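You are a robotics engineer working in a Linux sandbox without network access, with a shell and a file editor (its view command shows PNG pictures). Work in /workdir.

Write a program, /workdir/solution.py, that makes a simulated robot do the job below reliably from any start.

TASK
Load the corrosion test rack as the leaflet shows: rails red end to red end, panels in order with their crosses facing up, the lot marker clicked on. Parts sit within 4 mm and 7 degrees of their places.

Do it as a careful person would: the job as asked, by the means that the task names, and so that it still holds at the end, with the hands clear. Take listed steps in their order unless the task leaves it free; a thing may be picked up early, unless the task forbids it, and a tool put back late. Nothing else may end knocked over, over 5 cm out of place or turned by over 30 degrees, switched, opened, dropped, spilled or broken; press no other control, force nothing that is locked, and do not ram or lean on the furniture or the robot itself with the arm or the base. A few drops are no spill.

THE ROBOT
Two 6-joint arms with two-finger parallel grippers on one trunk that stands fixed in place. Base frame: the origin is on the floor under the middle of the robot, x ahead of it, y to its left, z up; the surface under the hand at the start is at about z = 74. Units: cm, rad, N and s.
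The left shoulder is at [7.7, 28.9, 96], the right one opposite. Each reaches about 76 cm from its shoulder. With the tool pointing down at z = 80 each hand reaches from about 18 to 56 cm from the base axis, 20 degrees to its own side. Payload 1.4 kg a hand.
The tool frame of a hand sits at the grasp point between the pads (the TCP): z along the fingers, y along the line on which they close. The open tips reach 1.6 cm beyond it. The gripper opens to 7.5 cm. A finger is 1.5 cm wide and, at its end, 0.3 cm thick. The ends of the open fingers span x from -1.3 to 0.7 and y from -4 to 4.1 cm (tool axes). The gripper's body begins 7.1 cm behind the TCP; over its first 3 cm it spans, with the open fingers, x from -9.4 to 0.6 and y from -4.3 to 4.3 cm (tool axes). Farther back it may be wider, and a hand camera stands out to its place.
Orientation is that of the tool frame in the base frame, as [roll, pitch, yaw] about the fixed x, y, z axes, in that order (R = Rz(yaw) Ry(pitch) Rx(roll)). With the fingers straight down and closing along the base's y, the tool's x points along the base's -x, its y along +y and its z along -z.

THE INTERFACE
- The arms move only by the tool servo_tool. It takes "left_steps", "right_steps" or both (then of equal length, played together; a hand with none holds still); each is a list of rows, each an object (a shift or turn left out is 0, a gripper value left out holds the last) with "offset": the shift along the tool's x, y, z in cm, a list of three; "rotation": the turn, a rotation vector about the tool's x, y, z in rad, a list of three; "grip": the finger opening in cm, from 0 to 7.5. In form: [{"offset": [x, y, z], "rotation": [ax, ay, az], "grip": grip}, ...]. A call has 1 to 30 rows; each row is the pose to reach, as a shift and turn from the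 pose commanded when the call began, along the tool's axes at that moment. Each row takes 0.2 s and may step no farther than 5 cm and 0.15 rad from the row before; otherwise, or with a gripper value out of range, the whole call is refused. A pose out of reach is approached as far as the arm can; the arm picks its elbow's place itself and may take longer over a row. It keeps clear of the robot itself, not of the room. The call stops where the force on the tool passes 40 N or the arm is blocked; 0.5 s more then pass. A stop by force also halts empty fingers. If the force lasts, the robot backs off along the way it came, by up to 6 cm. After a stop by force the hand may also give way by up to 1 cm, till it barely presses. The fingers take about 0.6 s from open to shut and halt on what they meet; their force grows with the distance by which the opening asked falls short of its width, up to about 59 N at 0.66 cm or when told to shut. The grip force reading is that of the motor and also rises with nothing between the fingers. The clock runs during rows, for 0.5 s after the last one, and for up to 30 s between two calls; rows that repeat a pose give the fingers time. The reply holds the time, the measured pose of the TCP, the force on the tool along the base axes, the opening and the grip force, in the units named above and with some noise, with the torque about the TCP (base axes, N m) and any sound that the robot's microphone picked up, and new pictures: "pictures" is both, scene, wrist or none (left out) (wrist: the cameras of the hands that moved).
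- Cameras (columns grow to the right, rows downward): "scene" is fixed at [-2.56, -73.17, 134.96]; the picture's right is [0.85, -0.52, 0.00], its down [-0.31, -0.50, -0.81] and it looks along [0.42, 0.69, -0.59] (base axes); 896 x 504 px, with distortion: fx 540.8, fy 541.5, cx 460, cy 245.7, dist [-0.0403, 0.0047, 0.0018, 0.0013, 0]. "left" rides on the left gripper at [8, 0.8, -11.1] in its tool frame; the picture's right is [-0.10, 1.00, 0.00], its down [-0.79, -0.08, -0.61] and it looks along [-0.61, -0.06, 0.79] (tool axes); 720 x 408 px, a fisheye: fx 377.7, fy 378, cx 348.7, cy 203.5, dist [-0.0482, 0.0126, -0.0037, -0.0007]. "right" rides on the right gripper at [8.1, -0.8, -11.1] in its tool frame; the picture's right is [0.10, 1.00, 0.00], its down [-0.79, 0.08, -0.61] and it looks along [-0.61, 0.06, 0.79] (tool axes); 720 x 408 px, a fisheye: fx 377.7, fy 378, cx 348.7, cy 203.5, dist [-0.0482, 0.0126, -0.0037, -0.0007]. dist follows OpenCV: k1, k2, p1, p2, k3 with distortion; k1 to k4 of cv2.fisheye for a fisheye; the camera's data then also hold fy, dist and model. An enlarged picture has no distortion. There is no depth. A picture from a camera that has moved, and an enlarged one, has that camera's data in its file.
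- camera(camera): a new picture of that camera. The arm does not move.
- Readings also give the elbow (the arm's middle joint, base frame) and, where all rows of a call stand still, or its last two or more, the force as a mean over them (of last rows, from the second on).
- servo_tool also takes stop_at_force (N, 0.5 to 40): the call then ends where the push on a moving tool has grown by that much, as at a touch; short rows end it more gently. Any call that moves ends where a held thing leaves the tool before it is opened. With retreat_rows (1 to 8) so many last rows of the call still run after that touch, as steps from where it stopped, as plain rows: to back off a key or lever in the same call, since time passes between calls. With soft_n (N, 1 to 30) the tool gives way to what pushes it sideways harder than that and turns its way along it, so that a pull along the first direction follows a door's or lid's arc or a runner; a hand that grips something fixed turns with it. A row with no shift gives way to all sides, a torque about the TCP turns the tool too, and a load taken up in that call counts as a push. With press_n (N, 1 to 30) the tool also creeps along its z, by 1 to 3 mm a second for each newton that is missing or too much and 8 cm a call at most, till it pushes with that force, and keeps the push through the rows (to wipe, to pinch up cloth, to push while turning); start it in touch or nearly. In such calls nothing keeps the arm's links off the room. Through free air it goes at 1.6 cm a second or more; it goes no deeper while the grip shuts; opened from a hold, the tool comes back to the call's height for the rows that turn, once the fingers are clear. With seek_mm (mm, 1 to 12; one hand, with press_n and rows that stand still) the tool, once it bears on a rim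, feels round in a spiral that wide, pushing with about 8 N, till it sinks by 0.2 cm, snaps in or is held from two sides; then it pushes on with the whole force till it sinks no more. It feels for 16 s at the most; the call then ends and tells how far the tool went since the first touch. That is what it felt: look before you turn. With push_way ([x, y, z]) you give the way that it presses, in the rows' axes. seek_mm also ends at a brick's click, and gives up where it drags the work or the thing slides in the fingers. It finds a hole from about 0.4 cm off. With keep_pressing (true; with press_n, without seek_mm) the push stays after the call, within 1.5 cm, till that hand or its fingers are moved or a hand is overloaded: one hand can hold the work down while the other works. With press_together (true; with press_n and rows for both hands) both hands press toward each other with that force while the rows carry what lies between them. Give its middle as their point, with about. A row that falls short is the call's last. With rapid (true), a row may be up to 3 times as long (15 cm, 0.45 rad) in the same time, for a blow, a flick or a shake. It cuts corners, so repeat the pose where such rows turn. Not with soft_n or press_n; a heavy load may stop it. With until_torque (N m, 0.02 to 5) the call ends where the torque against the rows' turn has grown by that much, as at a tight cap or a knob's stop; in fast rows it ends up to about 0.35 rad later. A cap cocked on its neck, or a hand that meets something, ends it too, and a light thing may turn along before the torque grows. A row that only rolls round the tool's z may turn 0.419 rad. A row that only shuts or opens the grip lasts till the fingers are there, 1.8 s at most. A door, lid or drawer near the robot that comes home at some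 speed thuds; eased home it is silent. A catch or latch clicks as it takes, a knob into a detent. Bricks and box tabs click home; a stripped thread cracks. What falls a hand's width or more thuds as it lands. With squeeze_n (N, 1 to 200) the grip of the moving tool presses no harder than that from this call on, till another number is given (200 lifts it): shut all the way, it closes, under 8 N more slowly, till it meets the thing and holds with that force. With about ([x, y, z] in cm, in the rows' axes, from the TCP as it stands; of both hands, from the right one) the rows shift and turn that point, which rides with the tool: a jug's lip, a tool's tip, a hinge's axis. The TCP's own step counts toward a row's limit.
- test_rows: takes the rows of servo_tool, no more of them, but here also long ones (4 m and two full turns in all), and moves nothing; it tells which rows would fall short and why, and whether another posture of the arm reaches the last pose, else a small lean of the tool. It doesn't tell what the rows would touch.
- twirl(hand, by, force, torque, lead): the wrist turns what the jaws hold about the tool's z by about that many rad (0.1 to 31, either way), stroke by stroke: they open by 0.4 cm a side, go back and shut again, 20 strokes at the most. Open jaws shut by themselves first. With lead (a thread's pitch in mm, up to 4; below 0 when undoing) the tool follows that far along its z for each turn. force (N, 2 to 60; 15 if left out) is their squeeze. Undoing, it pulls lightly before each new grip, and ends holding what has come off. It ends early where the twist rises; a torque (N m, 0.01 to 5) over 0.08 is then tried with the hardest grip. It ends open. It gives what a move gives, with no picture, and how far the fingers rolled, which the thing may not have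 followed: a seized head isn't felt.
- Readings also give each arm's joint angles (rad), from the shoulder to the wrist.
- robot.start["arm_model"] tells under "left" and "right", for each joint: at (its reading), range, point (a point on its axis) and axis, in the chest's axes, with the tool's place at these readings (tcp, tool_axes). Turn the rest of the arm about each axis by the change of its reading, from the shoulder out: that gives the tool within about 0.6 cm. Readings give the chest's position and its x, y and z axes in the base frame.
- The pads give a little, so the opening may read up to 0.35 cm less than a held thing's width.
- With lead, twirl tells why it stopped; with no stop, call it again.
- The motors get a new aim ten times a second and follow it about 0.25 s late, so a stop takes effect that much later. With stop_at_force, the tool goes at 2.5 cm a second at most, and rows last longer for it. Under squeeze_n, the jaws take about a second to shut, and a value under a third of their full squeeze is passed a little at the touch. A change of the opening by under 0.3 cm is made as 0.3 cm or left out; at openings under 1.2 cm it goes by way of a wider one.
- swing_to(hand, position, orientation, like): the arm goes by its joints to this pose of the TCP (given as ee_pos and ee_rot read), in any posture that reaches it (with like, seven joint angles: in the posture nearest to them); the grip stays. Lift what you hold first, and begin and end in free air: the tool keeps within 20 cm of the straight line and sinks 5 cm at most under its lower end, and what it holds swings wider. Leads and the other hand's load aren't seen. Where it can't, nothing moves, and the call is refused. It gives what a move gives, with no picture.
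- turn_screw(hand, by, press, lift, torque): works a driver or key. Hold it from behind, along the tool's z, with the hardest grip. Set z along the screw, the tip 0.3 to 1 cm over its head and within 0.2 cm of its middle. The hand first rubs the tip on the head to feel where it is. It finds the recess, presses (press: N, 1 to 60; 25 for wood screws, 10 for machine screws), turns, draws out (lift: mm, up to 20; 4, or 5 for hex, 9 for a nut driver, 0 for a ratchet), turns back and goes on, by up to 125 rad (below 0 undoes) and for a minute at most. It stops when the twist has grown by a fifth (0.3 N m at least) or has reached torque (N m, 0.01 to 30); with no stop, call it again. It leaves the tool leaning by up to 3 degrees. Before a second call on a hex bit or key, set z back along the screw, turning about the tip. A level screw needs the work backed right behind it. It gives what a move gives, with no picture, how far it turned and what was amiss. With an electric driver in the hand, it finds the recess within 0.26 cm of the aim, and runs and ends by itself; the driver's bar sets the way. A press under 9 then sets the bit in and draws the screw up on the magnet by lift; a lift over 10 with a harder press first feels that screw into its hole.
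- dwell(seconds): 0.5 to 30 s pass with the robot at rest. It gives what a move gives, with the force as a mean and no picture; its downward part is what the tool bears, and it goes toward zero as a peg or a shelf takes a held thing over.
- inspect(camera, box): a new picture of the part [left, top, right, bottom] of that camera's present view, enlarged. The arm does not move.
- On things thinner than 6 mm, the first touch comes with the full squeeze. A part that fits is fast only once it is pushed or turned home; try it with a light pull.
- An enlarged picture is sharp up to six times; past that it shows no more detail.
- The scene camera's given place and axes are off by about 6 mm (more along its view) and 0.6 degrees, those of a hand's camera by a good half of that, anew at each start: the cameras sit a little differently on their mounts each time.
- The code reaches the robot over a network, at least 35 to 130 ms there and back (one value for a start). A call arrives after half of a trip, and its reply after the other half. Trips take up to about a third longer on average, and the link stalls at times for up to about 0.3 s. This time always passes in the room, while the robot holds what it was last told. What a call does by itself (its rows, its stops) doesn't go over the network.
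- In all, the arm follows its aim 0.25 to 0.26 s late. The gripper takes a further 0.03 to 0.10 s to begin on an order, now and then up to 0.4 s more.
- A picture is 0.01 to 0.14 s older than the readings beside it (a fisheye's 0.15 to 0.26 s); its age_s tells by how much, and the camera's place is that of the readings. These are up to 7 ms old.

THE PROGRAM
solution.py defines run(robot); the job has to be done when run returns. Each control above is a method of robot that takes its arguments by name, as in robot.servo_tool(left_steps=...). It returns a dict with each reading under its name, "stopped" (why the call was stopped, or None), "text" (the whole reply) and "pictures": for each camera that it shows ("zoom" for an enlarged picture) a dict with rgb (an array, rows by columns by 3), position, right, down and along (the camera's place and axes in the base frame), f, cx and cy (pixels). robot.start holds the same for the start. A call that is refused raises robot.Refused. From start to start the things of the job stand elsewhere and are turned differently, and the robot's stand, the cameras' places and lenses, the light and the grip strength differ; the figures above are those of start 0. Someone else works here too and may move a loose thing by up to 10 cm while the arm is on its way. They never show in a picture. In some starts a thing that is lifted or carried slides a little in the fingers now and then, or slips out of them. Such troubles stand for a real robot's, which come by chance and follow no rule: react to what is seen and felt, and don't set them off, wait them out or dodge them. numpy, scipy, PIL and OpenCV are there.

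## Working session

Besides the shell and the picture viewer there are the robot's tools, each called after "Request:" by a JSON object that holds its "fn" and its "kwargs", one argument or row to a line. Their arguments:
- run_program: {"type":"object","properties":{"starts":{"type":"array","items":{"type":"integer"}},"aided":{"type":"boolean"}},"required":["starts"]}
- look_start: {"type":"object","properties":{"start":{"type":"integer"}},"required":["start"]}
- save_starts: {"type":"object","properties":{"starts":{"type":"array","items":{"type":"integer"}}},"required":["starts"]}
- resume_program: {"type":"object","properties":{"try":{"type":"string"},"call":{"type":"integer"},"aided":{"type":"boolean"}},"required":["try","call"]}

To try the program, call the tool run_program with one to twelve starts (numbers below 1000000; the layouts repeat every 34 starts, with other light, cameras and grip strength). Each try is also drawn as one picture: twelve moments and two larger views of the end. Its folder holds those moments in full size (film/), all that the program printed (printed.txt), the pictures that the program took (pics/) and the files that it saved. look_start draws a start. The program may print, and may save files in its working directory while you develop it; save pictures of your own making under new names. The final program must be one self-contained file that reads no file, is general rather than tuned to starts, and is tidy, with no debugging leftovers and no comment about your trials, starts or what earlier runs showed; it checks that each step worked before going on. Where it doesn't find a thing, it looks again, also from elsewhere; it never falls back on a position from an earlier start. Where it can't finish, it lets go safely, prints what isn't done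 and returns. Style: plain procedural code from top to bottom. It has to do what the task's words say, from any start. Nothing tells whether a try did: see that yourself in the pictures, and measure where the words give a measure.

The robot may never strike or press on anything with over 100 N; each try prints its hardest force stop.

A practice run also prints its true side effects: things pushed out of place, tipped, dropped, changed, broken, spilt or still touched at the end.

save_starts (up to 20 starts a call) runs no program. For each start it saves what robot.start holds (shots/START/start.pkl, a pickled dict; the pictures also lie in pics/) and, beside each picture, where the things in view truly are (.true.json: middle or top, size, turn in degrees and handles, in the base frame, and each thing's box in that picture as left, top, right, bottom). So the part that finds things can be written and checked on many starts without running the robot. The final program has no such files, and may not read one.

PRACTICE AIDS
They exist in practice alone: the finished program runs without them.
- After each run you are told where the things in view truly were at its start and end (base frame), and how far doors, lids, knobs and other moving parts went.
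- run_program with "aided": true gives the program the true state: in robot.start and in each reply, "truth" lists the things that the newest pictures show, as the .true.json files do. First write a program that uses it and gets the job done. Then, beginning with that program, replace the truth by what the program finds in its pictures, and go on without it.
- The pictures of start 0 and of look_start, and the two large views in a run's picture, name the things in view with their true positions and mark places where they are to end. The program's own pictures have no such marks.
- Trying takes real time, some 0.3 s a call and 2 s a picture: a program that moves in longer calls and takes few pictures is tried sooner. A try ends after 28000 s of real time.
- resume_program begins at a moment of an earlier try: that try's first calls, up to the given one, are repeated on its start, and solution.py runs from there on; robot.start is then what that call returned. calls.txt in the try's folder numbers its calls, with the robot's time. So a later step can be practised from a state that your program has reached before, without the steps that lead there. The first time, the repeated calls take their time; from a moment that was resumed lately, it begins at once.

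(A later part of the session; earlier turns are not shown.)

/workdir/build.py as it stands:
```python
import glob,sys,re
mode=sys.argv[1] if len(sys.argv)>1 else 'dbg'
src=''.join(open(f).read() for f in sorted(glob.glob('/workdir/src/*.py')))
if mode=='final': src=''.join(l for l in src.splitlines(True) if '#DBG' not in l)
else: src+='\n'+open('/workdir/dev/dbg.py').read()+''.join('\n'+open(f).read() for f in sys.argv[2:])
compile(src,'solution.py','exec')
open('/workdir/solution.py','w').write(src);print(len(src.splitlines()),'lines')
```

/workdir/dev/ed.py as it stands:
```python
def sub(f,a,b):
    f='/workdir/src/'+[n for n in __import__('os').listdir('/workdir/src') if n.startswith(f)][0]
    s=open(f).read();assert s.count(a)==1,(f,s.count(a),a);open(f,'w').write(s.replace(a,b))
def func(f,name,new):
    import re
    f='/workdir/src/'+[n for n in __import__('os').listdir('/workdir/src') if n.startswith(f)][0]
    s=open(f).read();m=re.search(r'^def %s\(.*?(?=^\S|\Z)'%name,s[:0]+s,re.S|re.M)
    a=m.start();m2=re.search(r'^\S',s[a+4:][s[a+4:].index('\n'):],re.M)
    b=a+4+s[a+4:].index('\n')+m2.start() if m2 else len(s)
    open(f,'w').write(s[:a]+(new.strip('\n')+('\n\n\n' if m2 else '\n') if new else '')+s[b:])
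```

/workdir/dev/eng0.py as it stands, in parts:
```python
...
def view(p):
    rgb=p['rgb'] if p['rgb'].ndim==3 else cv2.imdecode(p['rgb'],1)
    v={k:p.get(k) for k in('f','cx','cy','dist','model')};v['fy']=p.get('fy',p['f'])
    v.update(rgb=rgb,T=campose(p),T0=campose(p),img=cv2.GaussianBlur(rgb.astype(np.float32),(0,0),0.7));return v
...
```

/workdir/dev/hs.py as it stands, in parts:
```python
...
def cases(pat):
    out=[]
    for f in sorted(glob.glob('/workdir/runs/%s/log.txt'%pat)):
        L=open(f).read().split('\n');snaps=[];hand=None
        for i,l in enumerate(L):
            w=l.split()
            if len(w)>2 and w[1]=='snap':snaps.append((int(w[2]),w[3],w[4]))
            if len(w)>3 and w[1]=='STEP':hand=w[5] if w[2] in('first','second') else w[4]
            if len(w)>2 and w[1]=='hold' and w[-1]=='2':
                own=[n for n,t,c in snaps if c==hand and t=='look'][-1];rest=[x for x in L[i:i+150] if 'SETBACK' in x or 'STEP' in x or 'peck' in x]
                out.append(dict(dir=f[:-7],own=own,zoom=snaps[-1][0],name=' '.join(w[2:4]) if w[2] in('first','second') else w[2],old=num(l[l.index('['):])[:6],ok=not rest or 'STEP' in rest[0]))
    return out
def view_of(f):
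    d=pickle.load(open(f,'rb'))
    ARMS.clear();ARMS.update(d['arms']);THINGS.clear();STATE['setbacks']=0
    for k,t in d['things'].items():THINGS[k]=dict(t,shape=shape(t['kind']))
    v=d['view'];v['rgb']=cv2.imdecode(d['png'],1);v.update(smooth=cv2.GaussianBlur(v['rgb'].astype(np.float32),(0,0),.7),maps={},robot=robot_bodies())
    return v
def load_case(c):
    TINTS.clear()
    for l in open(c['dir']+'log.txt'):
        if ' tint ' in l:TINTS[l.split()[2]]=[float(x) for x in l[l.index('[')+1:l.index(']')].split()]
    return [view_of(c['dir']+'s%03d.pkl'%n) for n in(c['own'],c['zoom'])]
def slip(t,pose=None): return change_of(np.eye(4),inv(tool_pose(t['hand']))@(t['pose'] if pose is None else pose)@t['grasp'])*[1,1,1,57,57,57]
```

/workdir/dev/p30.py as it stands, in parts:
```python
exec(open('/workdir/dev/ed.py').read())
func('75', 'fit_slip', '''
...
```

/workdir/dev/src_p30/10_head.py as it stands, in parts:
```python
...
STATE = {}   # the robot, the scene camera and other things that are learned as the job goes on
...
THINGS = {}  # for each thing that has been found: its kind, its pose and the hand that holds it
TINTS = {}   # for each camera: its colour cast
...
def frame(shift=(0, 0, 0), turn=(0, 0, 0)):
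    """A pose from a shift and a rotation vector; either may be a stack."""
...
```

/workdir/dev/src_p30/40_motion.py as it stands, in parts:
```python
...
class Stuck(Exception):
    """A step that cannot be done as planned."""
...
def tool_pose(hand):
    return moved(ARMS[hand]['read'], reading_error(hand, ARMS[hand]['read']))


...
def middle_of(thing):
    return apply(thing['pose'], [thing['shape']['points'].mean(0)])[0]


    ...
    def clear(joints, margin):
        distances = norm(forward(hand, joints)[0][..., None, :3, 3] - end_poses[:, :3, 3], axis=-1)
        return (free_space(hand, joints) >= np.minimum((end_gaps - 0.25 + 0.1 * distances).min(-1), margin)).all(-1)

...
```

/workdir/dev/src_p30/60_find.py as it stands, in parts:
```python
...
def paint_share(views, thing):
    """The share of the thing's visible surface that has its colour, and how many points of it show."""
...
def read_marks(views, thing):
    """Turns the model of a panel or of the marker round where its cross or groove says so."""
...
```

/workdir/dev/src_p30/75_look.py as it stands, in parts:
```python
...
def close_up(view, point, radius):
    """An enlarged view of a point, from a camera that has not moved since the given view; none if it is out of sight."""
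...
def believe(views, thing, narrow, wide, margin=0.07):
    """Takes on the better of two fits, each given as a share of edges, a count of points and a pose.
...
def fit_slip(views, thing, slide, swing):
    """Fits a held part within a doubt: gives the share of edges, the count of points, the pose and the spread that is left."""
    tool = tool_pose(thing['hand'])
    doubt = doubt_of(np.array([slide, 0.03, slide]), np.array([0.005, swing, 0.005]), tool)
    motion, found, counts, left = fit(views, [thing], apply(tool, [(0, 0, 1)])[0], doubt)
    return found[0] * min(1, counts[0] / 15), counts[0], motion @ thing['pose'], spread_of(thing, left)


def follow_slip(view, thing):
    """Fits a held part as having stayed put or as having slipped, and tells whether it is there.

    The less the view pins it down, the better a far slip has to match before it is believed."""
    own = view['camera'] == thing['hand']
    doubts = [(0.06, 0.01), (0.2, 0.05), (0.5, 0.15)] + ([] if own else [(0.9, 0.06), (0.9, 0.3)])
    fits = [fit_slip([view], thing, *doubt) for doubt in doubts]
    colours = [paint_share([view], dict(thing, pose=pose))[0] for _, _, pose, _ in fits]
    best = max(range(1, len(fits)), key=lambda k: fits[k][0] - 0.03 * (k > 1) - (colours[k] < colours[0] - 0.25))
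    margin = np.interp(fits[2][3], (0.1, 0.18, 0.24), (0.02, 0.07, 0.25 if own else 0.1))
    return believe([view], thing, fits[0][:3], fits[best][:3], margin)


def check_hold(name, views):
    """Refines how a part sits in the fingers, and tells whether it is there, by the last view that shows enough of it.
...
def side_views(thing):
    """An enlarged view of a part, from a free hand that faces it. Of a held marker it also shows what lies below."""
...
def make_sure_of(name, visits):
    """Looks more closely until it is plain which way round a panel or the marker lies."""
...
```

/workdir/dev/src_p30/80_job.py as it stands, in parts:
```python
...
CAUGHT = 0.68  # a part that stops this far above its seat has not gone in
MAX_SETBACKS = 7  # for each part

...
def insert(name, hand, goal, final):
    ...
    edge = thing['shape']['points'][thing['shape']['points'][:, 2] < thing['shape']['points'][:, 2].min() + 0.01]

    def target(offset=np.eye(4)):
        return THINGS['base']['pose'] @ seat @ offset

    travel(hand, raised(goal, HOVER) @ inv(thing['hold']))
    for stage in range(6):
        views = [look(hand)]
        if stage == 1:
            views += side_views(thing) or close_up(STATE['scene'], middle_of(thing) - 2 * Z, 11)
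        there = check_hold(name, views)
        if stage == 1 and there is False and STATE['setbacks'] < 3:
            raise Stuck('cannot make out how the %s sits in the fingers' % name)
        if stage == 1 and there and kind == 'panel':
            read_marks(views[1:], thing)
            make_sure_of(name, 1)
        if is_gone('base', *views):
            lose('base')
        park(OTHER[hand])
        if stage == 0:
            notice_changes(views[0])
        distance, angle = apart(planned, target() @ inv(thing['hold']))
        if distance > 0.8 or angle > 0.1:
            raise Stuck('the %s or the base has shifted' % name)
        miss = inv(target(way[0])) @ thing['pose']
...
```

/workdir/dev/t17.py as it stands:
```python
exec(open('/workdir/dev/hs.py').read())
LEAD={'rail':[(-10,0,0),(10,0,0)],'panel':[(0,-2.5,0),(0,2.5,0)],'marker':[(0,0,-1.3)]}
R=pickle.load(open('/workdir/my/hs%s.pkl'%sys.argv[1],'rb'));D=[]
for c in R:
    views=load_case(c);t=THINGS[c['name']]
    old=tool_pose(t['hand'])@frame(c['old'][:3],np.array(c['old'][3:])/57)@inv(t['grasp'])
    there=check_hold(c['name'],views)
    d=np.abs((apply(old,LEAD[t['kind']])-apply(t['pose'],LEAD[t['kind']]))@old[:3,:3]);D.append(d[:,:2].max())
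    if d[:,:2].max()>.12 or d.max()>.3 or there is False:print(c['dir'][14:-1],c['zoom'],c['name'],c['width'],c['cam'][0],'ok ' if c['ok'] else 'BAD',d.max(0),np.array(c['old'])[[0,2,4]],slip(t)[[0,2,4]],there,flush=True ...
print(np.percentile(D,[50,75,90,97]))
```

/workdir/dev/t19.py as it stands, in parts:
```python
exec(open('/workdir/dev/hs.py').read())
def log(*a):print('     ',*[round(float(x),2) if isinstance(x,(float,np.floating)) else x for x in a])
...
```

```bash
cd /workdir && awk '$1>150 && $1<162' runs/040_start204/log.txt | grep -E "servo|stage|inserted" | cut -c1-150; grep -B4 -A3 "there \[False\]" runs/040_start205/log.txt | cut -c1-150; sed -n '/^def seat_pose/,/^def /p;/^RACK_/p;/^RESTS/,+3p' src/20_shapes.py src/60_find.py
```

```text
 150.1   servo right 1 F [ 0.4 -0.2 -1.6] op 0.67 lag [-0.01  0.05  0.02  0.01  0.15 -0.01]
 151.1   servo right 1 F [0.7 0.  1.1] op 0.67 lag [ 0.01  0.02  0.15 -0.06 -0.01 -0.06]
 151.1 stage 5 [0.03 0.04 0.14] [-0.03 -0.1  -0.06] error 0.06
 152.8   servo right 2 F [ 0.1 -0.7  1.5] op 0.67 lag [ 0.   -0.01  0.05 -0.05  0.02 -0.04]
 154.1   servo right 3 F [-0.2  0.3  0.9] op 0.67 lag [-0.    0.02  0.09 -0.09  0.04  0.04]
 155.4   servo right 3 F [ 3.3  0.1 -0.6] op 0.67 lag [-0.08 -0.11 -0.05 -0.2  -0.08  0.01]
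 156.6   servo right 2 F [6.6 1.8 2.2] op 0.67 lag [-0.07 -0.24 -0.03 -0.77  0.13 -0.26]
 157.8   servo right 2 F [2.7 1.5 6.2] op 0.67 lag [-0.08 -0.22  0.34 -0.67  0.07 -0.37]
 158.9   servo right 2 F [ 4.2  2.1 10.9] op 0.67 lag [-0.09 -0.18  0.49 -0.56  0.06 -0.37]
 158.9 inserted [-0.12 -0.03  1.57] [ 0.19 -0.86 -0.39]
 161.8   servo right 8 F [ 0.5 -0.2 -2.1] op 0.67 lag [-0.11 -0.   -0.15 -0.01 -0.03  0.21]
 422.6   servo right 1 F [ 4.1  2.6 -0.5] op 4.9 lag [-0.07 -0.01 -0.09 -0.16  0.26 -0.01]
 422.6  locate right 0.73 [ 0.01  0.02 -0.03 -0.02  0.09  0.04]
 422.6  snap 76 look right cpu 70.17 wall 863.86
 422.6   match black edges 0.47 0.54 112.0 colours 0.1 138 [-0.04  0.08 -0.03  0.43  0.16 -0.05]
 422.6   hold black [ 0.17 -0.   -0.27 -0.   -0.49 -0.  ] there [False] 1
 422.6   match base edges 0.68 0.68 126.2 colours 1.0 4 [0.   0.01 0.   0.   0.   0.02]
 422.6 stage 2 [-0.01 -0.02 -0.12] [ 0.06 -0.18 -0.62] error 0.04
 424.6   servo right 3 F [ 2.9  0.9 -0.5] op 4.9 lag [-0.03 -0.02 -0.04 -0.18 -0.06 -0.25]
--
 719.0   servo right 1 F [-6.6  2.6  2.7] op 1.68 lag [-0.09  0.03 -0.03  0.05  0.07 -0.08]
 719.0  locate right 0.71 [ 0.01  0.01 -0.   -0.02 -0.    0.07]
 719.0  snap 132 look right cpu 102.67 wall 1419.47
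 719.0   match marker edges 0.6 0.65 76.0 colours 0.29 41 [ 0.01  0.01  0.01 -0.08 -0.    0.01]
 719.0   hold marker [ 0.2  -0.   -0.04  0.    0.11 -0.  ] there [False] 1
 719.0   match base edges 0.66 0.65 252.0 colours 0.88 8 [ 0.01  0.    0.    0.    0.   -0.05]
 719.0 stage 2 [ 0.04  0.07 -0.03] [ 0.09 -0.03  0.04] error 0.08
 720.7   servo right 2 F [ 1.1  0.6 -2.1] op 1.68 lag [ 0.01  0.02 -0.35  0.03  0.17  0.24]
def seat_pose(name, side=1):
    """Where a part belongs, in the frame of the base."""
    if name in RAILS:
        return frame((0, 1.5 * side, RACK_FLOOR))
    if name in PANELS:
        foot = SLOT_FLOOR + 0.05
        return frame((SLOTS[PANELS.index(name)] + (3 - foot) * np.tan(LEAN), 0, RACK_FLOOR + foot), -LEAN * Y)
    return frame((PEG_X, 0, RACK_TOP + 1.3))


# ---------------------------------------------------------------- finding things

# Colours as the mean and spread of log(R/G), log(B/G) and the log of the brightest channel.
COLOURS = (('wood', 0.07, -0.25, 5.5, 0.045, 0.07, 0.24), ('wood', -0.03, -0.21, 5.56, 0.03, 0.05, 0.025),
           ('pale', 0.08, -0.1, 5.2, 0.032, 0.067, 0.2), ('pale', 0.0, 0.0, 5.3, 0.035, 0.045, 0.3),
           ('dark', 0.06, -0.09, 4.18, 0.054, 0.09, 0.28), ('red', 1.0, -0.02, 5.35, 0.22, 0.1, 0.3),
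           ('orange', 0.4, -0.53, 5.35, 0.13, 0.17, 0.22), ('yellow', 0.2, -0.85, 5.34, 0.078, 0.25, 0.2),
           ('green', -0.28, -0.44, 5.0, 0.14, 0.12, 0.3), ('blue', -0.14, 0.36, 5.3, 0.1, 0.14, 0.35))
HOLDER_SHADE = (0.06, -0.12)
PAINTS = {'wood': ['wood'], 'white': ['pale'], 'grey': ['pale', 'dark'], 'red': ['red'], 'orange': ['orange'],
          'zinc': ['pale'], 'copper': ['orange'], 'black': ['dark'], 'blue': ['blue'], 'yellow': ['yellow'],
          'green': ['green'], 'paper': ['pale'], 'table': ['blue']}
# For each kind: the middle of its telling colour, and the ways it can rest (a turn and the height of its origin).
KEY_POINTS = {'base': (-11, 0, 2.9), 'rail': (-8.6, 0, 2.2), 'panel': (0, 0, 3.75), 'marker': (0, 0, 0)}
RESTS = {'base': [(0 * X, 0)],
RESTS = {'base': [(0 * X, 0)],
         'rail': [(0 * X, 0), (np.pi / 2 * X, 0.4), (-np.pi / 2 * X, 0.4)],
         'rail': [(0 * X, 0), (np.pi / 2 * X, 0.4), (-np.pi / 2 * X, 0.4)],
         'panel': [(np.pi / 2 * Y, 0.15), (0 * X, 0)],
         'panel': [(np.pi / 2 * Y, 0.15), (0 * X, 0)],
         'marker': [(np.pi / 2 * Y, 0.9), (0 * X, 1.3)]}
         'marker': [(np.pi / 2 * Y, 0.9), (0 * X, 1.3)]}
STRAY = 25  # how far a thing is likely to be from where it was lost


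def kind_of(name):
```

```bash
cd /workdir && for d in runs/03[3-9]_* runs/040_*; do n=$(grep -c "SETBACK.*did not go in" $d/log.txt); [ "$n" -gt 0 ] && echo "$d $(grep "SETBACK.*did not go in" $d/log.txt | awk '{print $4}' | uniq -c | tr '\n' ' ')"; done; ls -d runs/03[3-9]_* runs/040_* | wc -l
```

```text
runs/033_start35       1 copper 
runs/037_start105       6 black 
runs/039_start105       2 black 
runs/039_start45       2 copper 
runs/040_start204       1 first 
32
```

```bash
cd /workdir && cat > dev/p31.py <<'EOF'
exec(open('/workdir/dev/ed.py').read())
func('75','follow_slip','''
def fit_far_slip(view, thing, swing):
    """Fits a held part from a start that has slid out and swung in the fingers."""
    pads = tool_pose(thing['hand']) @ frame(Z)
    pose = pads @ frame(0.5 * Z, swing * Y) @ inv(pads) @ thing['pose']
    for doubt in ((0.7, 0.08), (0.3, 0.05), (0.2, 0.03)):
        edges, points, pose, _ = fit_slip([view], dict(thing, pose=pose), *doubt)
    return edges * (points > 40 and paint_share([view], dict(thing, pose=pose))[0] > 0.6), points, pose


def follow_slip(view, thing):
    """Fits a held part as having stayed put or as having slipped, and tells whether it is there.

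    The less the view pins it down, the better a far slip has to match before it is believed."""
    own = view['camera'] == thing['hand']
    doubts = [(0.06, 0.01), (0.2, 0.05), (0.5, 0.15)] + ([] if own else [(0.9, 0.06), (0.9, 0.3)])
    fits = [fit_slip([view], thing, *doubt) for doubt in doubts]
    colours = [paint_share([view], dict(thing, pose=pose))[0] for _, _, pose, _ in fits]
    best = max(range(1, len(fits)), key=lambda k: fits[k][0] - 0.03 * (k > 1) - (colours[k] < colours[0] - 0.25))
    margin = np.interp(fits[2][3], (0.1, 0.18, 0.24), (0.02, 0.07, 0.25 if own else 0.1))
    there = believe([view], thing, fits[0][:3], fits[best][:3], margin)
    if there is False:
        far = max((fit_far_slip(view, thing, swing) for swing in (-0.45, -0.2, 0.2, 0.45)), key=lambda result: result[0])
        there = far[0] > 0.55 and believe([view], thing, fits[0][:3], far, 0.2)
    return bool(there) if there is not None else None
''')
sub('75',"""        there = far[0] > 0.55 and believe([view], thing, fits[0][:3], far, 0.2)
    return bool(there) if there is not None else None
""","""        if far[0] > 0.55:
            return believe([view], thing, fits[0][:3], far, 0.2)
    return there
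""")
sub('80',"""        if stage == 1:
            views += side_views(thing) or close_up(STATE['scene'], middle_of(thing) - 2 * Z, 11)
        there = check_hold(name, views)
        if stage == 1 and there is False and STATE['setbacks'] < 3:
            raise Stuck('cannot make out how the %s sits in the fingers' % name)
        if stage == 1 and there and kind == 'panel':
            read_marks(views[1:], thing)
            make_sure_of(name, 1)
""","""        if stage == 1 or check_hold(name, views) is False and stage == 0:
            views += side_views(thing) or close_up(STATE['scene'], middle_of(thing) - 2 * Z, 11)
            there = check_hold(name, views)
            if there is False and STATE['setbacks'] < 3:
                raise Stuck('cannot make out how the %s sits in the fingers' % name)
            if there and kind == 'panel':
                read_marks(views[1:], thing)
                make_sure_of(name, 1)
""")
sub('80',"MAX_SETBACKS = 7","MAX_SETBACKS = 9")
EOF
python3 dev/p31.py && cat > dev/t20.py <<'EOF'
exec(open('/workdir/dev/hs.py').read())
def log(*a):print('     ',*[round(float(x),2) if isinstance(x,(float,np.floating)) else x for x in a])
for a in sys.argv[1:]:
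    run,n=a.split(':');d='/workdir/runs/%s/'%run
    TINTS.clear()
    for l in open(d+'log.txt'):
        if ' tint ' in l:TINTS[l.split()[2]]=[float(x) for x in l[l.index('[')+1:l.index(']')].split()]
    v=view_of(d+'s%03d.pkl'%int(n));t=[t for t in THINGS.values() if t['hand']][0];print(a,t['name'],t['hand'],v['camera'],slip(t)[[0,2,4]])
    check_hold(t['name'],[v])
EOF
python3 dev/t20.py 040_start204:10 040_start204:13 040_start204:19 039_start45:70 039_start45:80 040_start205:76 040_start205:132 | cut -c1-130
```

```text
040_start204:10 first rail right right [ 0.   -0.1   0.08]
        match first rail edges 0.29 0.37 98.0 colours 0.74 46 [ 0.   -0.    0.    0.01  0.06  0.01]
        match first rail edges 0.29 0.63 130.0 colours 0.82 51 [  0.04  -1.45  -3.15 -19.69  -0.07  -0.13]
        hold first rail [ 0.19 -0.04  1.17 -0.13 19.77  0.31] there [True] 1
040_start204:13 first rail right right [ 0.   -0.1   0.08]
        match first rail edges 0.29 0.4 97.2 colours 0.74 46 [-0.    0.    0.    0.    0.05  0.02]
        match first rail edges 0.29 0.59 127.0 colours 0.84 51 [ -0.02  -1.4   -3.18 -19.47   0.68  -0.08]
        hold first rail [ 0.16 -0.03  1.22 -0.17 19.56  0.32] there [True] 1
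040_start204:19 first rail right left [ 0.   -0.1   0.08]
        match first rail edges 0.17 0.23 398.0 colours 0.62 120 [-0.08  0.17 -1.13 -3.15  0.27  0.27]
        match first rail edges 0.17 0.74 385.0 colours 0.98 120 [ -0.4   -0.49  -3.32 -15.     1.69   1.47]
        hold first rail [-0.21  0.04  1.72 -0.47 15.24 -0.24] there [True] 1
039_start45:70 copper right left [-0.   -0.01  0.4 ]
        match copper edges 0.18 0.54 65.0 colours 0.59 88 [  1.26  -0.49  -1.31  -0.12 -11.75   4.3 ]
        hold copper [  1.16   0.     1.53  -0.   -12.12  -0.01] there [True] 1
039_start45:80 copper right left [-0.01 -0.02  0.44]
        match copper edges 0.12 0.48 92.0 colours 0.7 123 [-2.82 -0.39 -1.19  0.27 19.93 -7.3 ]
        match copper edges 0.12 0.76 105.0 colours 0.74 122 [-2.67 -0.45 -1.27  0.14 18.81 -6.93]
        hold copper [ 0.74 -0.01  0.94  0.1  20.49  0.01] there [True] 1
040_start205:76 black right right [ 0.17 -0.27 -0.49]
        match black edges 0.47 0.54 112.0 colours 0.14 139 [-0.04  0.08 -0.03  0.43  0.16 -0.05]
        hold black [ 0.17 -0.   -0.27 -0.   -0.49 -0.  ] there [False] 1
040_start205:132 marker right right [ 0.2  -0.04  0.11]
        match marker edges 0.6 0.65 76.0 colours 0.5 48 [ 0.01  0.01  0.01 -0.08 -0.    0.01]
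        hold marker [ 0.21  0.01 -0.04  0.    0.03 -0.01] there [True] 1
```

```bash
cd /workdir && cat > dev/p32.py <<'EOF'
exec(open('/workdir/dev/ed.py').read())
func('75','fit_far_slip','''
def fit_far_slip(view, thing, swing):
    """Fits a held part from a start that has slid out and swung in the fingers; such a fit counts for less."""
    pads = tool_pose(thing['hand']) @ frame(Z)
    pose = pads @ frame(0.5 * Z, swing * Y) @ inv(pads) @ thing['pose']
    for doubt in ((0.7, 0.08), (0.3, 0.05), (0.2, 0.03)):
        edges, points, pose, spread = fit_slip([view], dict(thing, pose=pose), *doubt)
    return (edges - 0.05) * (points > 40), points, pose, spread
''')
func('75','follow_slip','''
def follow_slip(view, thing):
    """Fits a held part as having stayed put or as having slipped, and tells whether it is there.

    The less the view pins it down, the better a far slip has to match before it is believed."""
    own = view['camera'] == thing['hand']
    doubts = [(0.06, 0.01), (0.2, 0.05), (0.5, 0.15)] + ([] if own else [(0.9, 0.06), (0.9, 0.3)])
    fits = [fit_slip([view], thing, *doubt) for doubt in doubts]
    if fits[0][0] < 0.45 and max(result[0] for result in fits) < 0.7:
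        fits += [fit_far_slip(view, thing, swing) for swing in (-0.45, -0.2, 0.2, 0.45)]
    colours = [paint_share([view], dict(thing, pose=pose))[0] for _, _, pose, _ in fits]
    best = max(range(1, len(fits)), key=lambda k: fits[k][0] - 0.03 * (k > 1) - (colours[k] < colours[0] - 0.25))
    margin = np.interp(fits[2][3], (0.1, 0.18, 0.24), (0.02, 0.07, 0.25 if own else 0.1))
    return believe([view], thing, fits[0][:3], fits[best][:3], margin)
''')
EOF
python3 dev/p32.py && python3 dev/t20.py 040_start204:10 040_start204:13 040_start204:16 040_start204:19 039_start45:70 039_start45:80 040_start205:76 | grep -v "^0" | cut -c1-130; (python3 dev/t17.py 0 > my/r0.txt 2>&1 & python3 dev/t17.py 1 > my/r1.txt 2>&1; wait); cat my/r0.txt my/r1.txt | cut -c1-170
```

```text
        match first rail edges 0.29 0.57 130.0 colours 0.82 49 [  0.05  -1.45  -3.15 -19.68  -0.07  -0.13]
        hold first rail [ 0.19 -0.04  1.17 -0.13 19.77  0.31] there [True] 1
        match first rail edges 0.29 0.55 127.0 colours 0.84 49 [ -0.02  -1.39  -3.17 -19.39   0.68  -0.09]
        hold first rail [ 0.16 -0.03  1.22 -0.17 19.48  0.32] there [True] 1
        match first rail edges 0.35 0.61 129.4 colours 0.92 50 [ -0.26  -1.38  -3.23 -19.48   1.09   1.3 ]
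        hold first rail [ 0.13 -0.01  1.27 -0.2  19.63 -0.25] there [True] 1
        match first rail edges 0.17 0.69 385.0 colours 0.98 109 [ -0.4   -0.49  -3.32 -15.     1.69   1.47]
        hold first rail [-0.21  0.04  1.72 -0.47 15.24 -0.24] there [True] 1
        match copper edges 0.18 0.88 75.0 colours 0.66 98 [-2.03 -0.46 -1.3   0.09 13.95 -5.  ]
        hold copper [ 0.75  0.    0.93 -0.   15.21 -0.1 ] there [True] 1
        match copper edges 0.12 0.72 105.0 colours 0.71 124 [-2.67 -0.45 -1.27  0.13 18.82 -6.92]
        hold copper [ 0.74 -0.01  0.94  0.1  20.5  -0.01] there [True] 1
        match black edges 0.47 0.54 112.0 colours 0.12 138 [-0.04  0.08 -0.03  0.43  0.16 -0.05]
        hold black [ 0.17 -0.   -0.27 -0.   -0.49 -0.  ] there [False] 1
020_start40 53 copper 0.3 s BAD [0.03 0.14 0.2 ] [ 0.05  0.14 -0.31] [ 0.17  0.28 -0.96] True
020_start65 116 marker 1.8 s BAD [0. 0. 0.] [ 0.02  0.02 -0.01] [ 0.02  0.02 -0.01] False
023_start81 104 yellow 0.3 l BAD [0.01 0.16 0.91] [ 0.1   0.01 -3.54] [ 0.29  0.84 -5.02] True
030_start123 63 copper 5.0 r ok  [0.13 0.   0.03] [-0.16 -0.07  0.23] [-0.28  0.    2.08] True
030_start86 211 marker 1.8 l BAD [0.19 0.15 0.15] [ 0.   -0.05  0.21] [-0.07  0.23  0.61] True
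031_start9 175 blue 0.3 r BAD [0.02 0.71 1.26] [0.01 0.08 0.26] [-1.24 -0.65  0.31] True
037_start105 93 black 5.0 l BAD [0.17 0.   0.03] [-0.37  0.28  5.34] [ 0.17 -0.03 -1.11] True
039_start45 60 copper 0.3 l BAD [0.01 0.   1.59] [-0.    0.01  0.28] [0.82 1.37 0.15] True
039_start45 80 copper 0.3 l BAD [0.03 0.16 0.08] [ 0.7   0.88 21.66] [ 0.74  0.94 20.49] True
[0.01 0.02 0.03 0.1 ]
023_start81 110 yellow 0.3 l ok  [0.01 0.01 0.33] [ 0.26  0.52 -5.25] [ 0.31  0.84 -5.07] True
030_start71 78 black 5.0 l ok  [0.13 0.05 0.06] [ 0.01 -0.05  0.33] [ 0.25 -0.12 -0.57] True
032_start2 123 black 0.3 l BAD [0.01 0.13 0.1 ] [ 0.3  -1.09 -1.84] [ 0.32 -1.14 -3.1 ] True
033_start41 99 green 5.0 l ok  [0.21 0.02 0.32] [ 0.05 -0.28  0.07] [-0.36 -0.49  4.48] True
037_start105 70 black 5.0 l BAD [0.27 0.   0.02] [-0.4   0.3   5.94] [ 0.09  0.02 -0.84] True
037_start95 53 copper 5.0 l ok  [0.22 0.03 0.08] [ 0.35  0.62 -3.34] [ 0.43  0.52 -6.05] True
039_start45 70 copper 0.3 l BAD [0.03 2.11 1.99] [-0.   -0.01  0.4 ] [ 0.73  0.9  15.24] True
[0.01 0.02 0.02 0.07]
```

```bash
cd /workdir && grep -n "fit_far_slip" src/*.py && python3 build.py dbg
```

```text
src/75_look.py:148:def fit_far_slip(view, thing, swing):
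src/75_look.py:165:        fits += [fit_far_slip(view, thing, swing) for swing in (-0.45, -0.2, 0.2, 0.45)]
2418 lines
```

Request:
{"fn": "run_program", "kwargs": {
  "starts": [204,215,216,222,224,227,228,233]
}}

```text
start 204: the program ran to its end; ended at 823 s after 536 calls; force stops 0; side effects: none; picture: runs/041_start204/film.png
truly, at the start (base frame, cm): panel rack base middle [41.8, -13.0, 77.4], turned -90.0 degrees; slotted rail middle [28.3, -15.3, 76.7], turned -78.0 degrees; slotted rail middle [58.6, -8.6, 74.4], turned 82.0 degrees; zinc plated test panel middle [42.6, -40.0, 78.9], turned 180.0 degrees; copper plated test panel middle [50.0, 5.9, 78.9], turned 0.0 degrees; black oxide test panel middle [49.7, -32.1, 78.9], turned 180.0 degrees; blue painted test panel middle [43.0, 14.0, 78.9], turned 180.0 degrees; yellow painted test panel middle [35.7, -32.0, 78.9], turned 0.0 degrees; green painted test panel middle [36.0, 6.0, 78.9], turned 180.0 degrees; lot marker middle [27.3, -44.2, 76.1], turned -47.0 degrees; corrosion test kit board middle [39.8, -13.0, 75.3], turned -90.0 degrees; red banana plug middle [50.2, 24.5, 74.6], turned -90.0 degrees; red banana plug middle [50.2, 28.5, 74.6], turned -90.0 degrees; yellow banana plug middle [50.2, 33.0, 74.6], turned -90.0 degrees; yellow banana plug middle [50.2, 37.0, 74.6], turned -90.0 degrees; leaflet middle [72.1, -8.9, 87.3], turned -99.0 degrees
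truly, at the end (base frame, cm): panel rack base middle [41.9, -12.8, 77.4], turned -91.0 degrees; slotted rail middle [40.4, -12.8, 78.2], turned -90.0 degrees; slotted rail middle [43.4, -12.9, 78.2], turned -90.0 degrees; zinc plated test panel middle [41.9, -4.6, 81.5], turned -90.0 degrees; copper plated test panel middle [42.0, -7.5, 81.5], turned -90.0 degrees; black oxide test panel middle [42.2, -10.4, 81.5], turned -90.0 degrees; blue painted test panel middle [41.9, -13.3, 81.5], turned -90.0 degrees; yellow painted test panel middle [42.0, -16.2, 81.5], turned -90.0 degrees; green painted test panel middle [41.9, -19.1, 81.5], turned -90.0 degrees; lot marker middle [41.8, -24.2, 79.9], turned -111.0 degrees; yellow banana plug middle [50.2, 37.0, 74.6], turned -90.0 degrees; yellow banana plug middle [50.2, 33.0, 74.6], turned -90.0 degrees
setback blue the blue does not sit right

start 215: the program ran to its end; ended at 785 s after 516 calls; force stops 0; side effects: none; picture: runs/041_start215/film.png
truly, at the start (base frame, cm): panel rack base middle [28.5, -12.3, 77.4], turned -100.0 degrees; slotted rail middle [35.7, -19.3, 76.7], turned -91.0 degrees; slotted rail middle [54.7, -19.5, 76.7], turned 89.0 degrees; zinc plated test panel middle [45.9, -46.4, 78.9], turned 179.0 degrees; copper plated test panel middle [53.4, -0.5, 78.9], turned -1.0 degrees; black oxide test panel middle [52.9, -38.5, 78.9], turned 179.0 degrees; blue painted test panel middle [46.5, 7.6, 78.9], turned 179.0 degrees; yellow painted test panel middle [38.9, -38.3, 78.9], turned -1.0 degrees; green painted test panel middle [39.4, -0.4, 78.9], turned 179.0 degrees; lot marker middle [32.7, -48.7, 76.1], turned -155.0 degrees; corrosion test kit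 board middle [43.2, -19.4, 75.3], turned -91.0 degrees; red banana plug middle [55.2, 19.5, 74.6], turned -90.0 degrees; red banana plug middle [55.2, 23.5, 74.6], turned -90.0 degrees; leaflet middle [74.0, -27.2, 87.3], turned -82.0 degrees; yellow banana plug middle [55.2, 28.0, 74.6], turned -90.0 degrees
truly, at the end (base frame, cm): panel rack base middle [30.6, -11.2, 77.4], turned -92.0 degrees; slotted rail middle [29.1, -11.2, 78.2], turned -92.0 degrees; slotted rail middle [32.1, -11.3, 78.2], turned -92.0 degrees; zinc plated test panel middle [30.8, -3.1, 81.5], turned -92.0 degrees; copper plated test panel middle [30.8, -6.0, 81.5], turned -92.0 degrees; black oxide test panel middle [30.6, -8.8, 81.5], turned -92.0 degrees; blue painted test panel middle [30.7, -11.8, 81.5], turned -92.0 degrees; yellow painted test panel middle [30.4, -14.6, 81.5], turned -92.0 degrees; green painted test panel middle [30.4, -17.5, 81.5], turned -92.0 degrees; lot marker middle [30.1, -22.6, 79.9], turned 80.0 degrees
setback marker the marker is not where it was

start 216: the program ran to its end; ended at 804 s after 506 calls; force stops 0; side effects: none; picture: runs/041_start216/film.png
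truly, at the start (base frame, cm): panel rack base middle [36.3, -14.2, 77.4], turned -88.0 degrees; slotted rail middle [26.8, -14.5, 76.7], turned -88.0 degrees; slotted rail middle [45.8, -13.8, 76.7], turned 92.0 degrees; zinc plated test panel middle [38.3, -41.1, 78.9], turned -178.0 degrees; copper plated test panel middle [43.6, 5.1, 78.9], turned 2.0 degrees; black oxide test panel middle [45.0, -32.9, 78.9], turned -178.0 degrees; blue painted test panel middle [36.3, 12.8, 78.9], turned -178.0 degrees; yellow painted test panel middle [31.0, -33.4, 78.9], turned 2.0 degrees; green painted test panel middle [29.6, 4.6, 78.9], turned -178.0 degrees; lot marker middle [19.1, -18.5, 76.1], turned 5.0 degrees; corrosion test kit board middle [34.3, -14.3, 75.3], turned -88.0 degrees; red banana plug middle [45.2, 24.5, 74.6], turned -90.0 degrees; red banana plug middle [45.2, 28.5, 74.6], turned -90.0 degrees; yellow banana plug middle [45.2, 33.0, 74.6], turned -90.0 degrees; leaflet middle [63.3, -14.7, 87.3], turned -89.0 degrees; yellow banana plug middle [45.2, 37.0, 74.6], turned -90.0 degrees
truly, at the end (base frame, cm): panel rack base middle [36.3, -14.3, 77.4], turned -88.0 degrees; slotted rail middle [37.8, -14.3, 78.2], turned -88.0 degrees; slotted rail middle [34.8, -14.4, 78.2], turned -88.0 degrees; zinc plated test panel middle [36.0, -6.1, 81.5], turned -88.0 degrees; copper plated test panel middle [36.2, -9.0, 81.5], turned -88.0 degrees; black oxide test panel middle [36.3, -11.9, 81.5], turned -88.0 degrees; blue painted test panel middle [36.5, -14.8, 81.5], turned -88.0 degrees; yellow painted test panel middle [36.5, -17.7, 81.5], turned -88.0 degrees; green painted test panel middle [36.6, -20.6, 81.5], turned -88.0 degrees; lot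 marker middle [36.7, -25.7, 79.9], turned -178.0 degrees; yellow banana plug middle [45.2, 37.0, 74.6], turned -90.0 degrees; yellow banana plug middle [45.2, 33.0, 74.6], turned -90.0 degrees; red banana plug middle [45.2, 28.5, 74.6], turned -90.0 degrees
setback yellow the yellow is not where it was

start 222: the program ran to its end; ended at 973 s after 649 calls; force stops 0; side effects: none; picture: runs/041_start222/film.png
truly, at the start (base frame, cm): panel rack base middle [43.0, 5.9, 77.4], turned 141.0 degrees; slotted rail middle [40.4, 28.3, 76.7], turned -50.0 degrees; slotted rail middle [48.3, 37.0, 76.7], turned 135.0 degrees; zinc plated test panel middle [61.6, 12.0, 78.9], turned -135.0 degrees; copper plated test panel middle [33.7, 49.2, 78.9], turned 45.0 degrees; black oxide test panel middle [60.8, 22.6, 78.9], turned -135.0 degrees; blue painted test panel middle [23.1, 49.8, 78.9], turned -135.0 degrees; yellow painted test panel middle [51.0, 12.6, 78.9], turned 45.0 degrees; green painted test panel middle [23.9, 39.2, 78.9], turned -135.0 degrees; lot marker middle [54.6, 12.9, 76.1], turned 149.0 degrees; corrosion test kit board middle [40.2, 28.8, 75.3], turned -45.0 degrees; red banana plug middle [21.7, 63.4, 74.6], turned -45.0 degrees; red banana plug middle [18.9, 66.3, 74.6], turned -45.0 degrees; leaflet middle [59.9, 56.0, 87.3], turned -34.0 degrees; yellow banana plug middle [15.7, 69.4, 74.6], turned -45.0 degrees; yellow banana plug middle [12.9, 72.3, 74.6], turned -45.0 degrees
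truly, at the end (base frame, cm): panel rack base middle [43.2, 7.9, 77.4], turned 137.0 degrees; slotted rail middle [44.1, 9.0, 78.2], turned 137.0 degrees; slotted rail middle [42.1, 6.8, 78.2], turned 137.0 degrees; zinc plated test panel middle [49.2, 2.4, 81.5], turned 137.0 degrees; copper plated test panel middle [47.1, 4.4, 81.5], turned 137.0 degrees; black oxide test panel middle [44.8, 6.2, 81.5], turned 137.0 degrees; blue painted test panel middle [42.7, 8.2, 81.5], turned 137.0 degrees; yellow painted test panel middle [40.7, 10.2, 81.5], turned 137.0 degrees; green painted test panel middle [38.6, 12.3, 81.5], turned 137.0 degrees; lot marker middle [34.8, 15.7, 79.9], turned 83.0 degrees; red banana plug middle [21.7, 63.4, 74.6], turned -45.0 degrees; red banana plug middle [18.9, 66.3, 74.6], turned -45.0 degrees; yellow banana plug middle [15.7, 69.4, 74.6], turned -45.0 degrees; yellow banana plug middle [12.9, 72.3, 74.6], turned -45.0 degrees; red test lead middle [31.2, 75.7, 74.3]; yellow test lead middle [25.2, 81.7, 74.3]
setback first rail the first rail is not where it was

start 224: the program ran to its end; ended at 921 s after 596 calls; force stops 0; side effects: none; picture: runs/041_start224/film.png
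truly, at the start (base frame, cm): panel rack base middle [34.3, -1.8, 77.4], turned 91.0 degrees; slotted rail middle [40.7, -9.1, 76.7], turned -90.0 degrees; slotted rail middle [61.9, -11.5, 76.7], turned 89.0 degrees; zinc plated test panel middle [51.0, -36.2, 78.9], turned 180.0 degrees; copper plated test panel middle [58.3, 9.8, 78.9], turned 0.0 degrees; black oxide test panel middle [58.1, -28.2, 78.9], turned 180.0 degrees; blue painted test panel middle [51.4, 17.8, 78.9], turned 180.0 degrees; yellow painted test panel middle [44.1, -28.1, 78.9], turned 0.0 degrees; green painted test panel middle [44.3, 9.9, 78.9], turned 180.0 degrees; lot marker middle [35.2, -31.0, 76.1], turned 13.0 degrees; corrosion test kit board middle [48.2, -9.1, 75.3], turned -90.0 degrees; red banana plug middle [60.2, 29.5, 74.6], turned -90.0 degrees; black banana plug middle [60.2, -47.5, 74.6], turned -90.0 degrees; red banana plug middle [60.2, 33.5, 74.6], turned -90.0 degrees; black banana plug middle [60.2, -51.5, 74.6], turned -90.0 degrees; green banana plug middle [60.2, -56.0, 74.6], turned -90.0 degrees
truly, at the end (base frame, cm): panel rack base middle [35.2, -2.3, 77.4], turned 89.0 degrees; slotted rail middle [36.7, -2.3, 78.2], turned 89.0 degrees; slotted rail middle [33.7, -2.3, 78.2], turned 89.0 degrees; zinc plated test panel middle [35.1, -10.5, 81.5], turned 89.0 degrees; copper plated test panel middle [35.2, -7.6, 81.5], turned 89.0 degrees; black oxide test panel middle [35.3, -4.7, 81.5], turned 89.0 degrees; blue painted test panel middle [35.2, -1.8, 81.5], turned 89.0 degrees; yellow painted test panel middle [35.2, 1.1, 81.5], turned 89.0 degrees; green painted test panel middle [35.3, 4.0, 81.5], turned 89.0 degrees; lot marker middle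 [35.3, 9.1, 79.9], turned -176.0 degrees
setback black the black is not where it was

start 227: the program ran to its end; ended at 797 s after 539 calls; force stops 0; side effects: none; picture: runs/041_start227/film.png
truly, at the start (base frame, cm): panel rack base middle [28.0, -4.8, 76.9], turned 91.0 degrees; slotted rail middle [37.1, -8.4, 76.7], turned -90.0 degrees; slotted rail middle [56.1, -8.3, 76.7], turned 90.0 degrees; zinc plated test panel middle [47.7, -35.3, 78.9], turned -180.0 degrees; copper plated test panel middle [54.5, 10.7, 78.9], turned 0.0 degrees; black oxide test panel middle [54.7, -27.3, 78.9], turned -180.0 degrees; blue painted test panel middle [47.5, 18.7, 78.9], turned -180.0 degrees; yellow painted test panel middle [40.7, -27.4, 78.9], turned 0.0 degrees; green painted test panel middle [40.5, 10.6, 78.9], turned -180.0 degrees; lot marker middle [33.2, -35.8, 76.1], turned -150.0 degrees; corrosion test kit board middle [44.6, -8.4, 75.3], turned -90.0 degrees; red banana plug middle [55.2, 29.5, 74.6], turned -90.0 degrees; red banana plug middle [55.2, 33.5, 74.6], turned -90.0 degrees; yellow banana plug middle [55.2, 38.0, 74.6], turned -90.0 degrees; yellow banana plug middle [55.2, 42.0, 74.6], turned -90.0 degrees
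truly, at the end (base frame, cm): panel rack base middle [31.6, -2.7, 77.4], turned 90.0 degrees; slotted rail middle [30.0, -2.7, 78.2], turned 90.0 degrees; slotted rail middle [33.0, -2.7, 78.2], turned 90.0 degrees; zinc plated test panel middle [31.8, -11.0, 81.5], turned 90.0 degrees; copper plated test panel middle [31.6, -8.1, 81.5], turned 90.0 degrees; black oxide test panel middle [31.6, -5.2, 81.5], turned 90.0 degrees; blue painted test panel middle [31.7, -2.3, 81.5], turned 90.0 degrees; yellow painted test panel middle [31.5, 0.6, 81.5], turned 90.0 degrees; green painted test panel middle [31.6, 3.5, 81.5], turned 90.0 degrees; lot marker middle [31.6, 8.7, 79.9], turned -34.0 degrees; green banana plug middle [55.2, -56.0, 74.6], turned -90.0 degrees; black banana plug middle [55.2, -51.5, 74.6], turned -90.0 degrees; green banana plug middle [55.2, -60.0, 74.6], turned -90.0 degrees; black banana plug middle [55.2, -47.5, 74.6], turned -90.0 degrees; yellow banana plug middle [55.2, 42.0, 74.6], turned -90.0 degrees

start 228: the program ran to its end; ended at 782 s after 510 calls; force stops 0; side effects: corrosion base on the floor; picture: runs/041_start228/film.png
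truly, at the start (base frame, cm): panel rack base middle [42.1, -10.5, 77.4], turned 139.0 degrees; slotted rail middle [49.2, -7.0, 76.7], turned -45.0 degrees; slotted rail middle [62.7, 6.4, 76.7], turned 135.0 degrees; zinc plated test panel middle [75.7, -18.8, 78.9], turned -135.0 degrees; copper plated test panel middle [48.3, 18.8, 78.9], turned 45.0 degrees; black oxide test panel middle [75.0, -8.2, 78.9], turned -135.0 degrees; blue painted test panel middle [37.7, 19.6, 78.9], turned -135.0 degrees; yellow painted test panel middle [65.1, -18.1, 78.9], turned 45.0 degrees; green painted test panel middle [38.4, 9.0, 78.9], turned -135.0 degrees; lot marker middle [72.3, -24.3, 76.1], turned 84.0 degrees; red banana plug middle [35.9, 35.1, 74.6], turned -45.0 degrees; red banana plug middle [33.0, 38.0, 74.6], turned -45.0 degrees; yellow banana plug middle [29.8, 41.2, 74.6], turned -45.0 degrees; yellow banana plug middle [27.0, 44.0, 74.6], turned -45.0 degrees; corrosion test kit board middle [54.6, -1.7, 75.3], turned -45.0 degrees; red test lead middle [45.3, 47.4, 74.3]
truly, at the end (base frame, cm): panel rack base middle [17.9, -68.7, 2.2], turned -151.0 degrees; slotted rail middle [49.2, -7.0, 76.7], turned -45.0 degrees; slotted rail middle [62.7, 6.4, 76.7], turned 135.0 degrees; zinc plated test panel middle [75.7, -18.8, 78.9], turned -135.0 degrees; copper plated test panel middle [48.3, 18.8, 78.9], turned 45.0 degrees; black oxide test panel middle [75.0, -8.2, 78.9], turned -135.0 degrees; blue painted test panel middle [37.7, 19.6, 78.9], turned -135.0 degrees; yellow painted test panel middle [65.1, -18.1, 78.9], turned 45.0 degrees; green painted test panel middle [38.4, 9.0, 78.9], turned -135.0 degrees; lot marker middle [72.1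, -24.2, 76.1], turned 138.0 degrees; yellow banana plug middle [27.0, 44.0, 74.6], turned -45.0 degrees; yellow banana plug middle [29.8, 41.2, 74.6], turned -45.0 degrees; yellow test lead middle [39.3, 53.4, 74.3]; red banana plug middle [33.0, 38.0, 74.6], turned -45.0 degrees; red banana plug middle [35.9, 35.1, 74.6], turned -45.0 degrees; red test lead middle [45.3, 47.4, 74.3]
setback first rail the base is not where it was
setback first rail cannot find: base
setback first rail cannot find: base
setback first rail cannot find: base
setback first rail cannot find: base
setback first rail cannot find: base
setback first rail cannot find: base
setback first rail cannot find: base
setback first rail cannot find: base
setback first rail cannot find: base
Stopped: cannot find: base. Not done: first rail, second rail, zinc, copper, black, blue, yellow, green, marker.

start 233: the program ran to its end; ended at 894 s after 549 calls; force stops 0; side effects: none; picture: runs/041_start233/film.png
truly, at the start (base frame, cm): panel rack base middle [41.5, -9.0, 77.4], turned -90.0 degrees; slotted rail middle [32.0, -9.0, 76.7], turned -90.0 degrees; slotted rail middle [58.6, -10.3, 74.4], turned 98.0 degrees; zinc plated test panel middle [42.5, -36.0, 78.9], turned 180.0 degrees; copper plated test panel middle [49.5, 10.0, 78.9], turned 0.0 degrees; black oxide test panel middle [49.5, -28.0, 78.9], turned 180.0 degrees; blue painted test panel middle [42.5, 18.0, 78.9], turned 180.0 degrees; yellow painted test panel middle [35.5, -28.0, 78.9], turned 0.0 degrees; green painted test panel middle [35.5, 10.0, 78.9], turned 180.0 degrees; lot marker middle [27.7, -39.2, 76.1], turned 73.0 degrees; corrosion test kit board middle [39.5, -9.0, 75.3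], turned -90.0 degrees; red banana plug middle [50.2, 29.5, 74.6], turned -90.0 degrees; red banana plug middle [50.2, 33.5, 74.6], turned -90.0 degrees; yellow banana plug middle [50.2, 38.0, 74.6], turned -90.0 degrees; yellow banana plug middle [50.2, 42.0, 74.6], turned -90.0 degrees; leaflet middle [72.4, -16.0, 87.3], turned -89.0 degrees
truly, at the end (base frame, cm): panel rack base middle [41.6, -8.8, 77.4], turned -90.0 degrees; slotted rail middle [43.1, -8.8, 78.2], turned -90.0 degrees; slotted rail middle [40.1, -8.9, 78.2], turned -90.0 degrees; zinc plated test panel middle [41.6, -0.6, 81.5], turned -90.0 degrees; copper plated test panel middle [41.5, -3.5, 81.5], turned -90.0 degrees; black oxide test panel middle [41.5, -6.4, 81.5], turned -90.0 degrees; blue painted test panel middle [41.6, -9.3, 81.5], turned -90.0 degrees; yellow painted test panel middle [41.6, -12.2, 81.5], turned -90.0 degrees; green painted test panel middle [41.6, -15.1, 81.5], turned -90.0 degrees; lot marker middle [41.6, -20.2, 79.9], turned -132.0 degrees; yellow banana plug middle [50.2, 42.0, 74.6], turned -90.0 degrees; yellow banana plug middle [50.2, 38.0, 74.6], turned -90.0 degrees; red banana plug middle [50.2, 33.5, 74.6], turned -90.0 degrees
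setback black the black is not where it was
```

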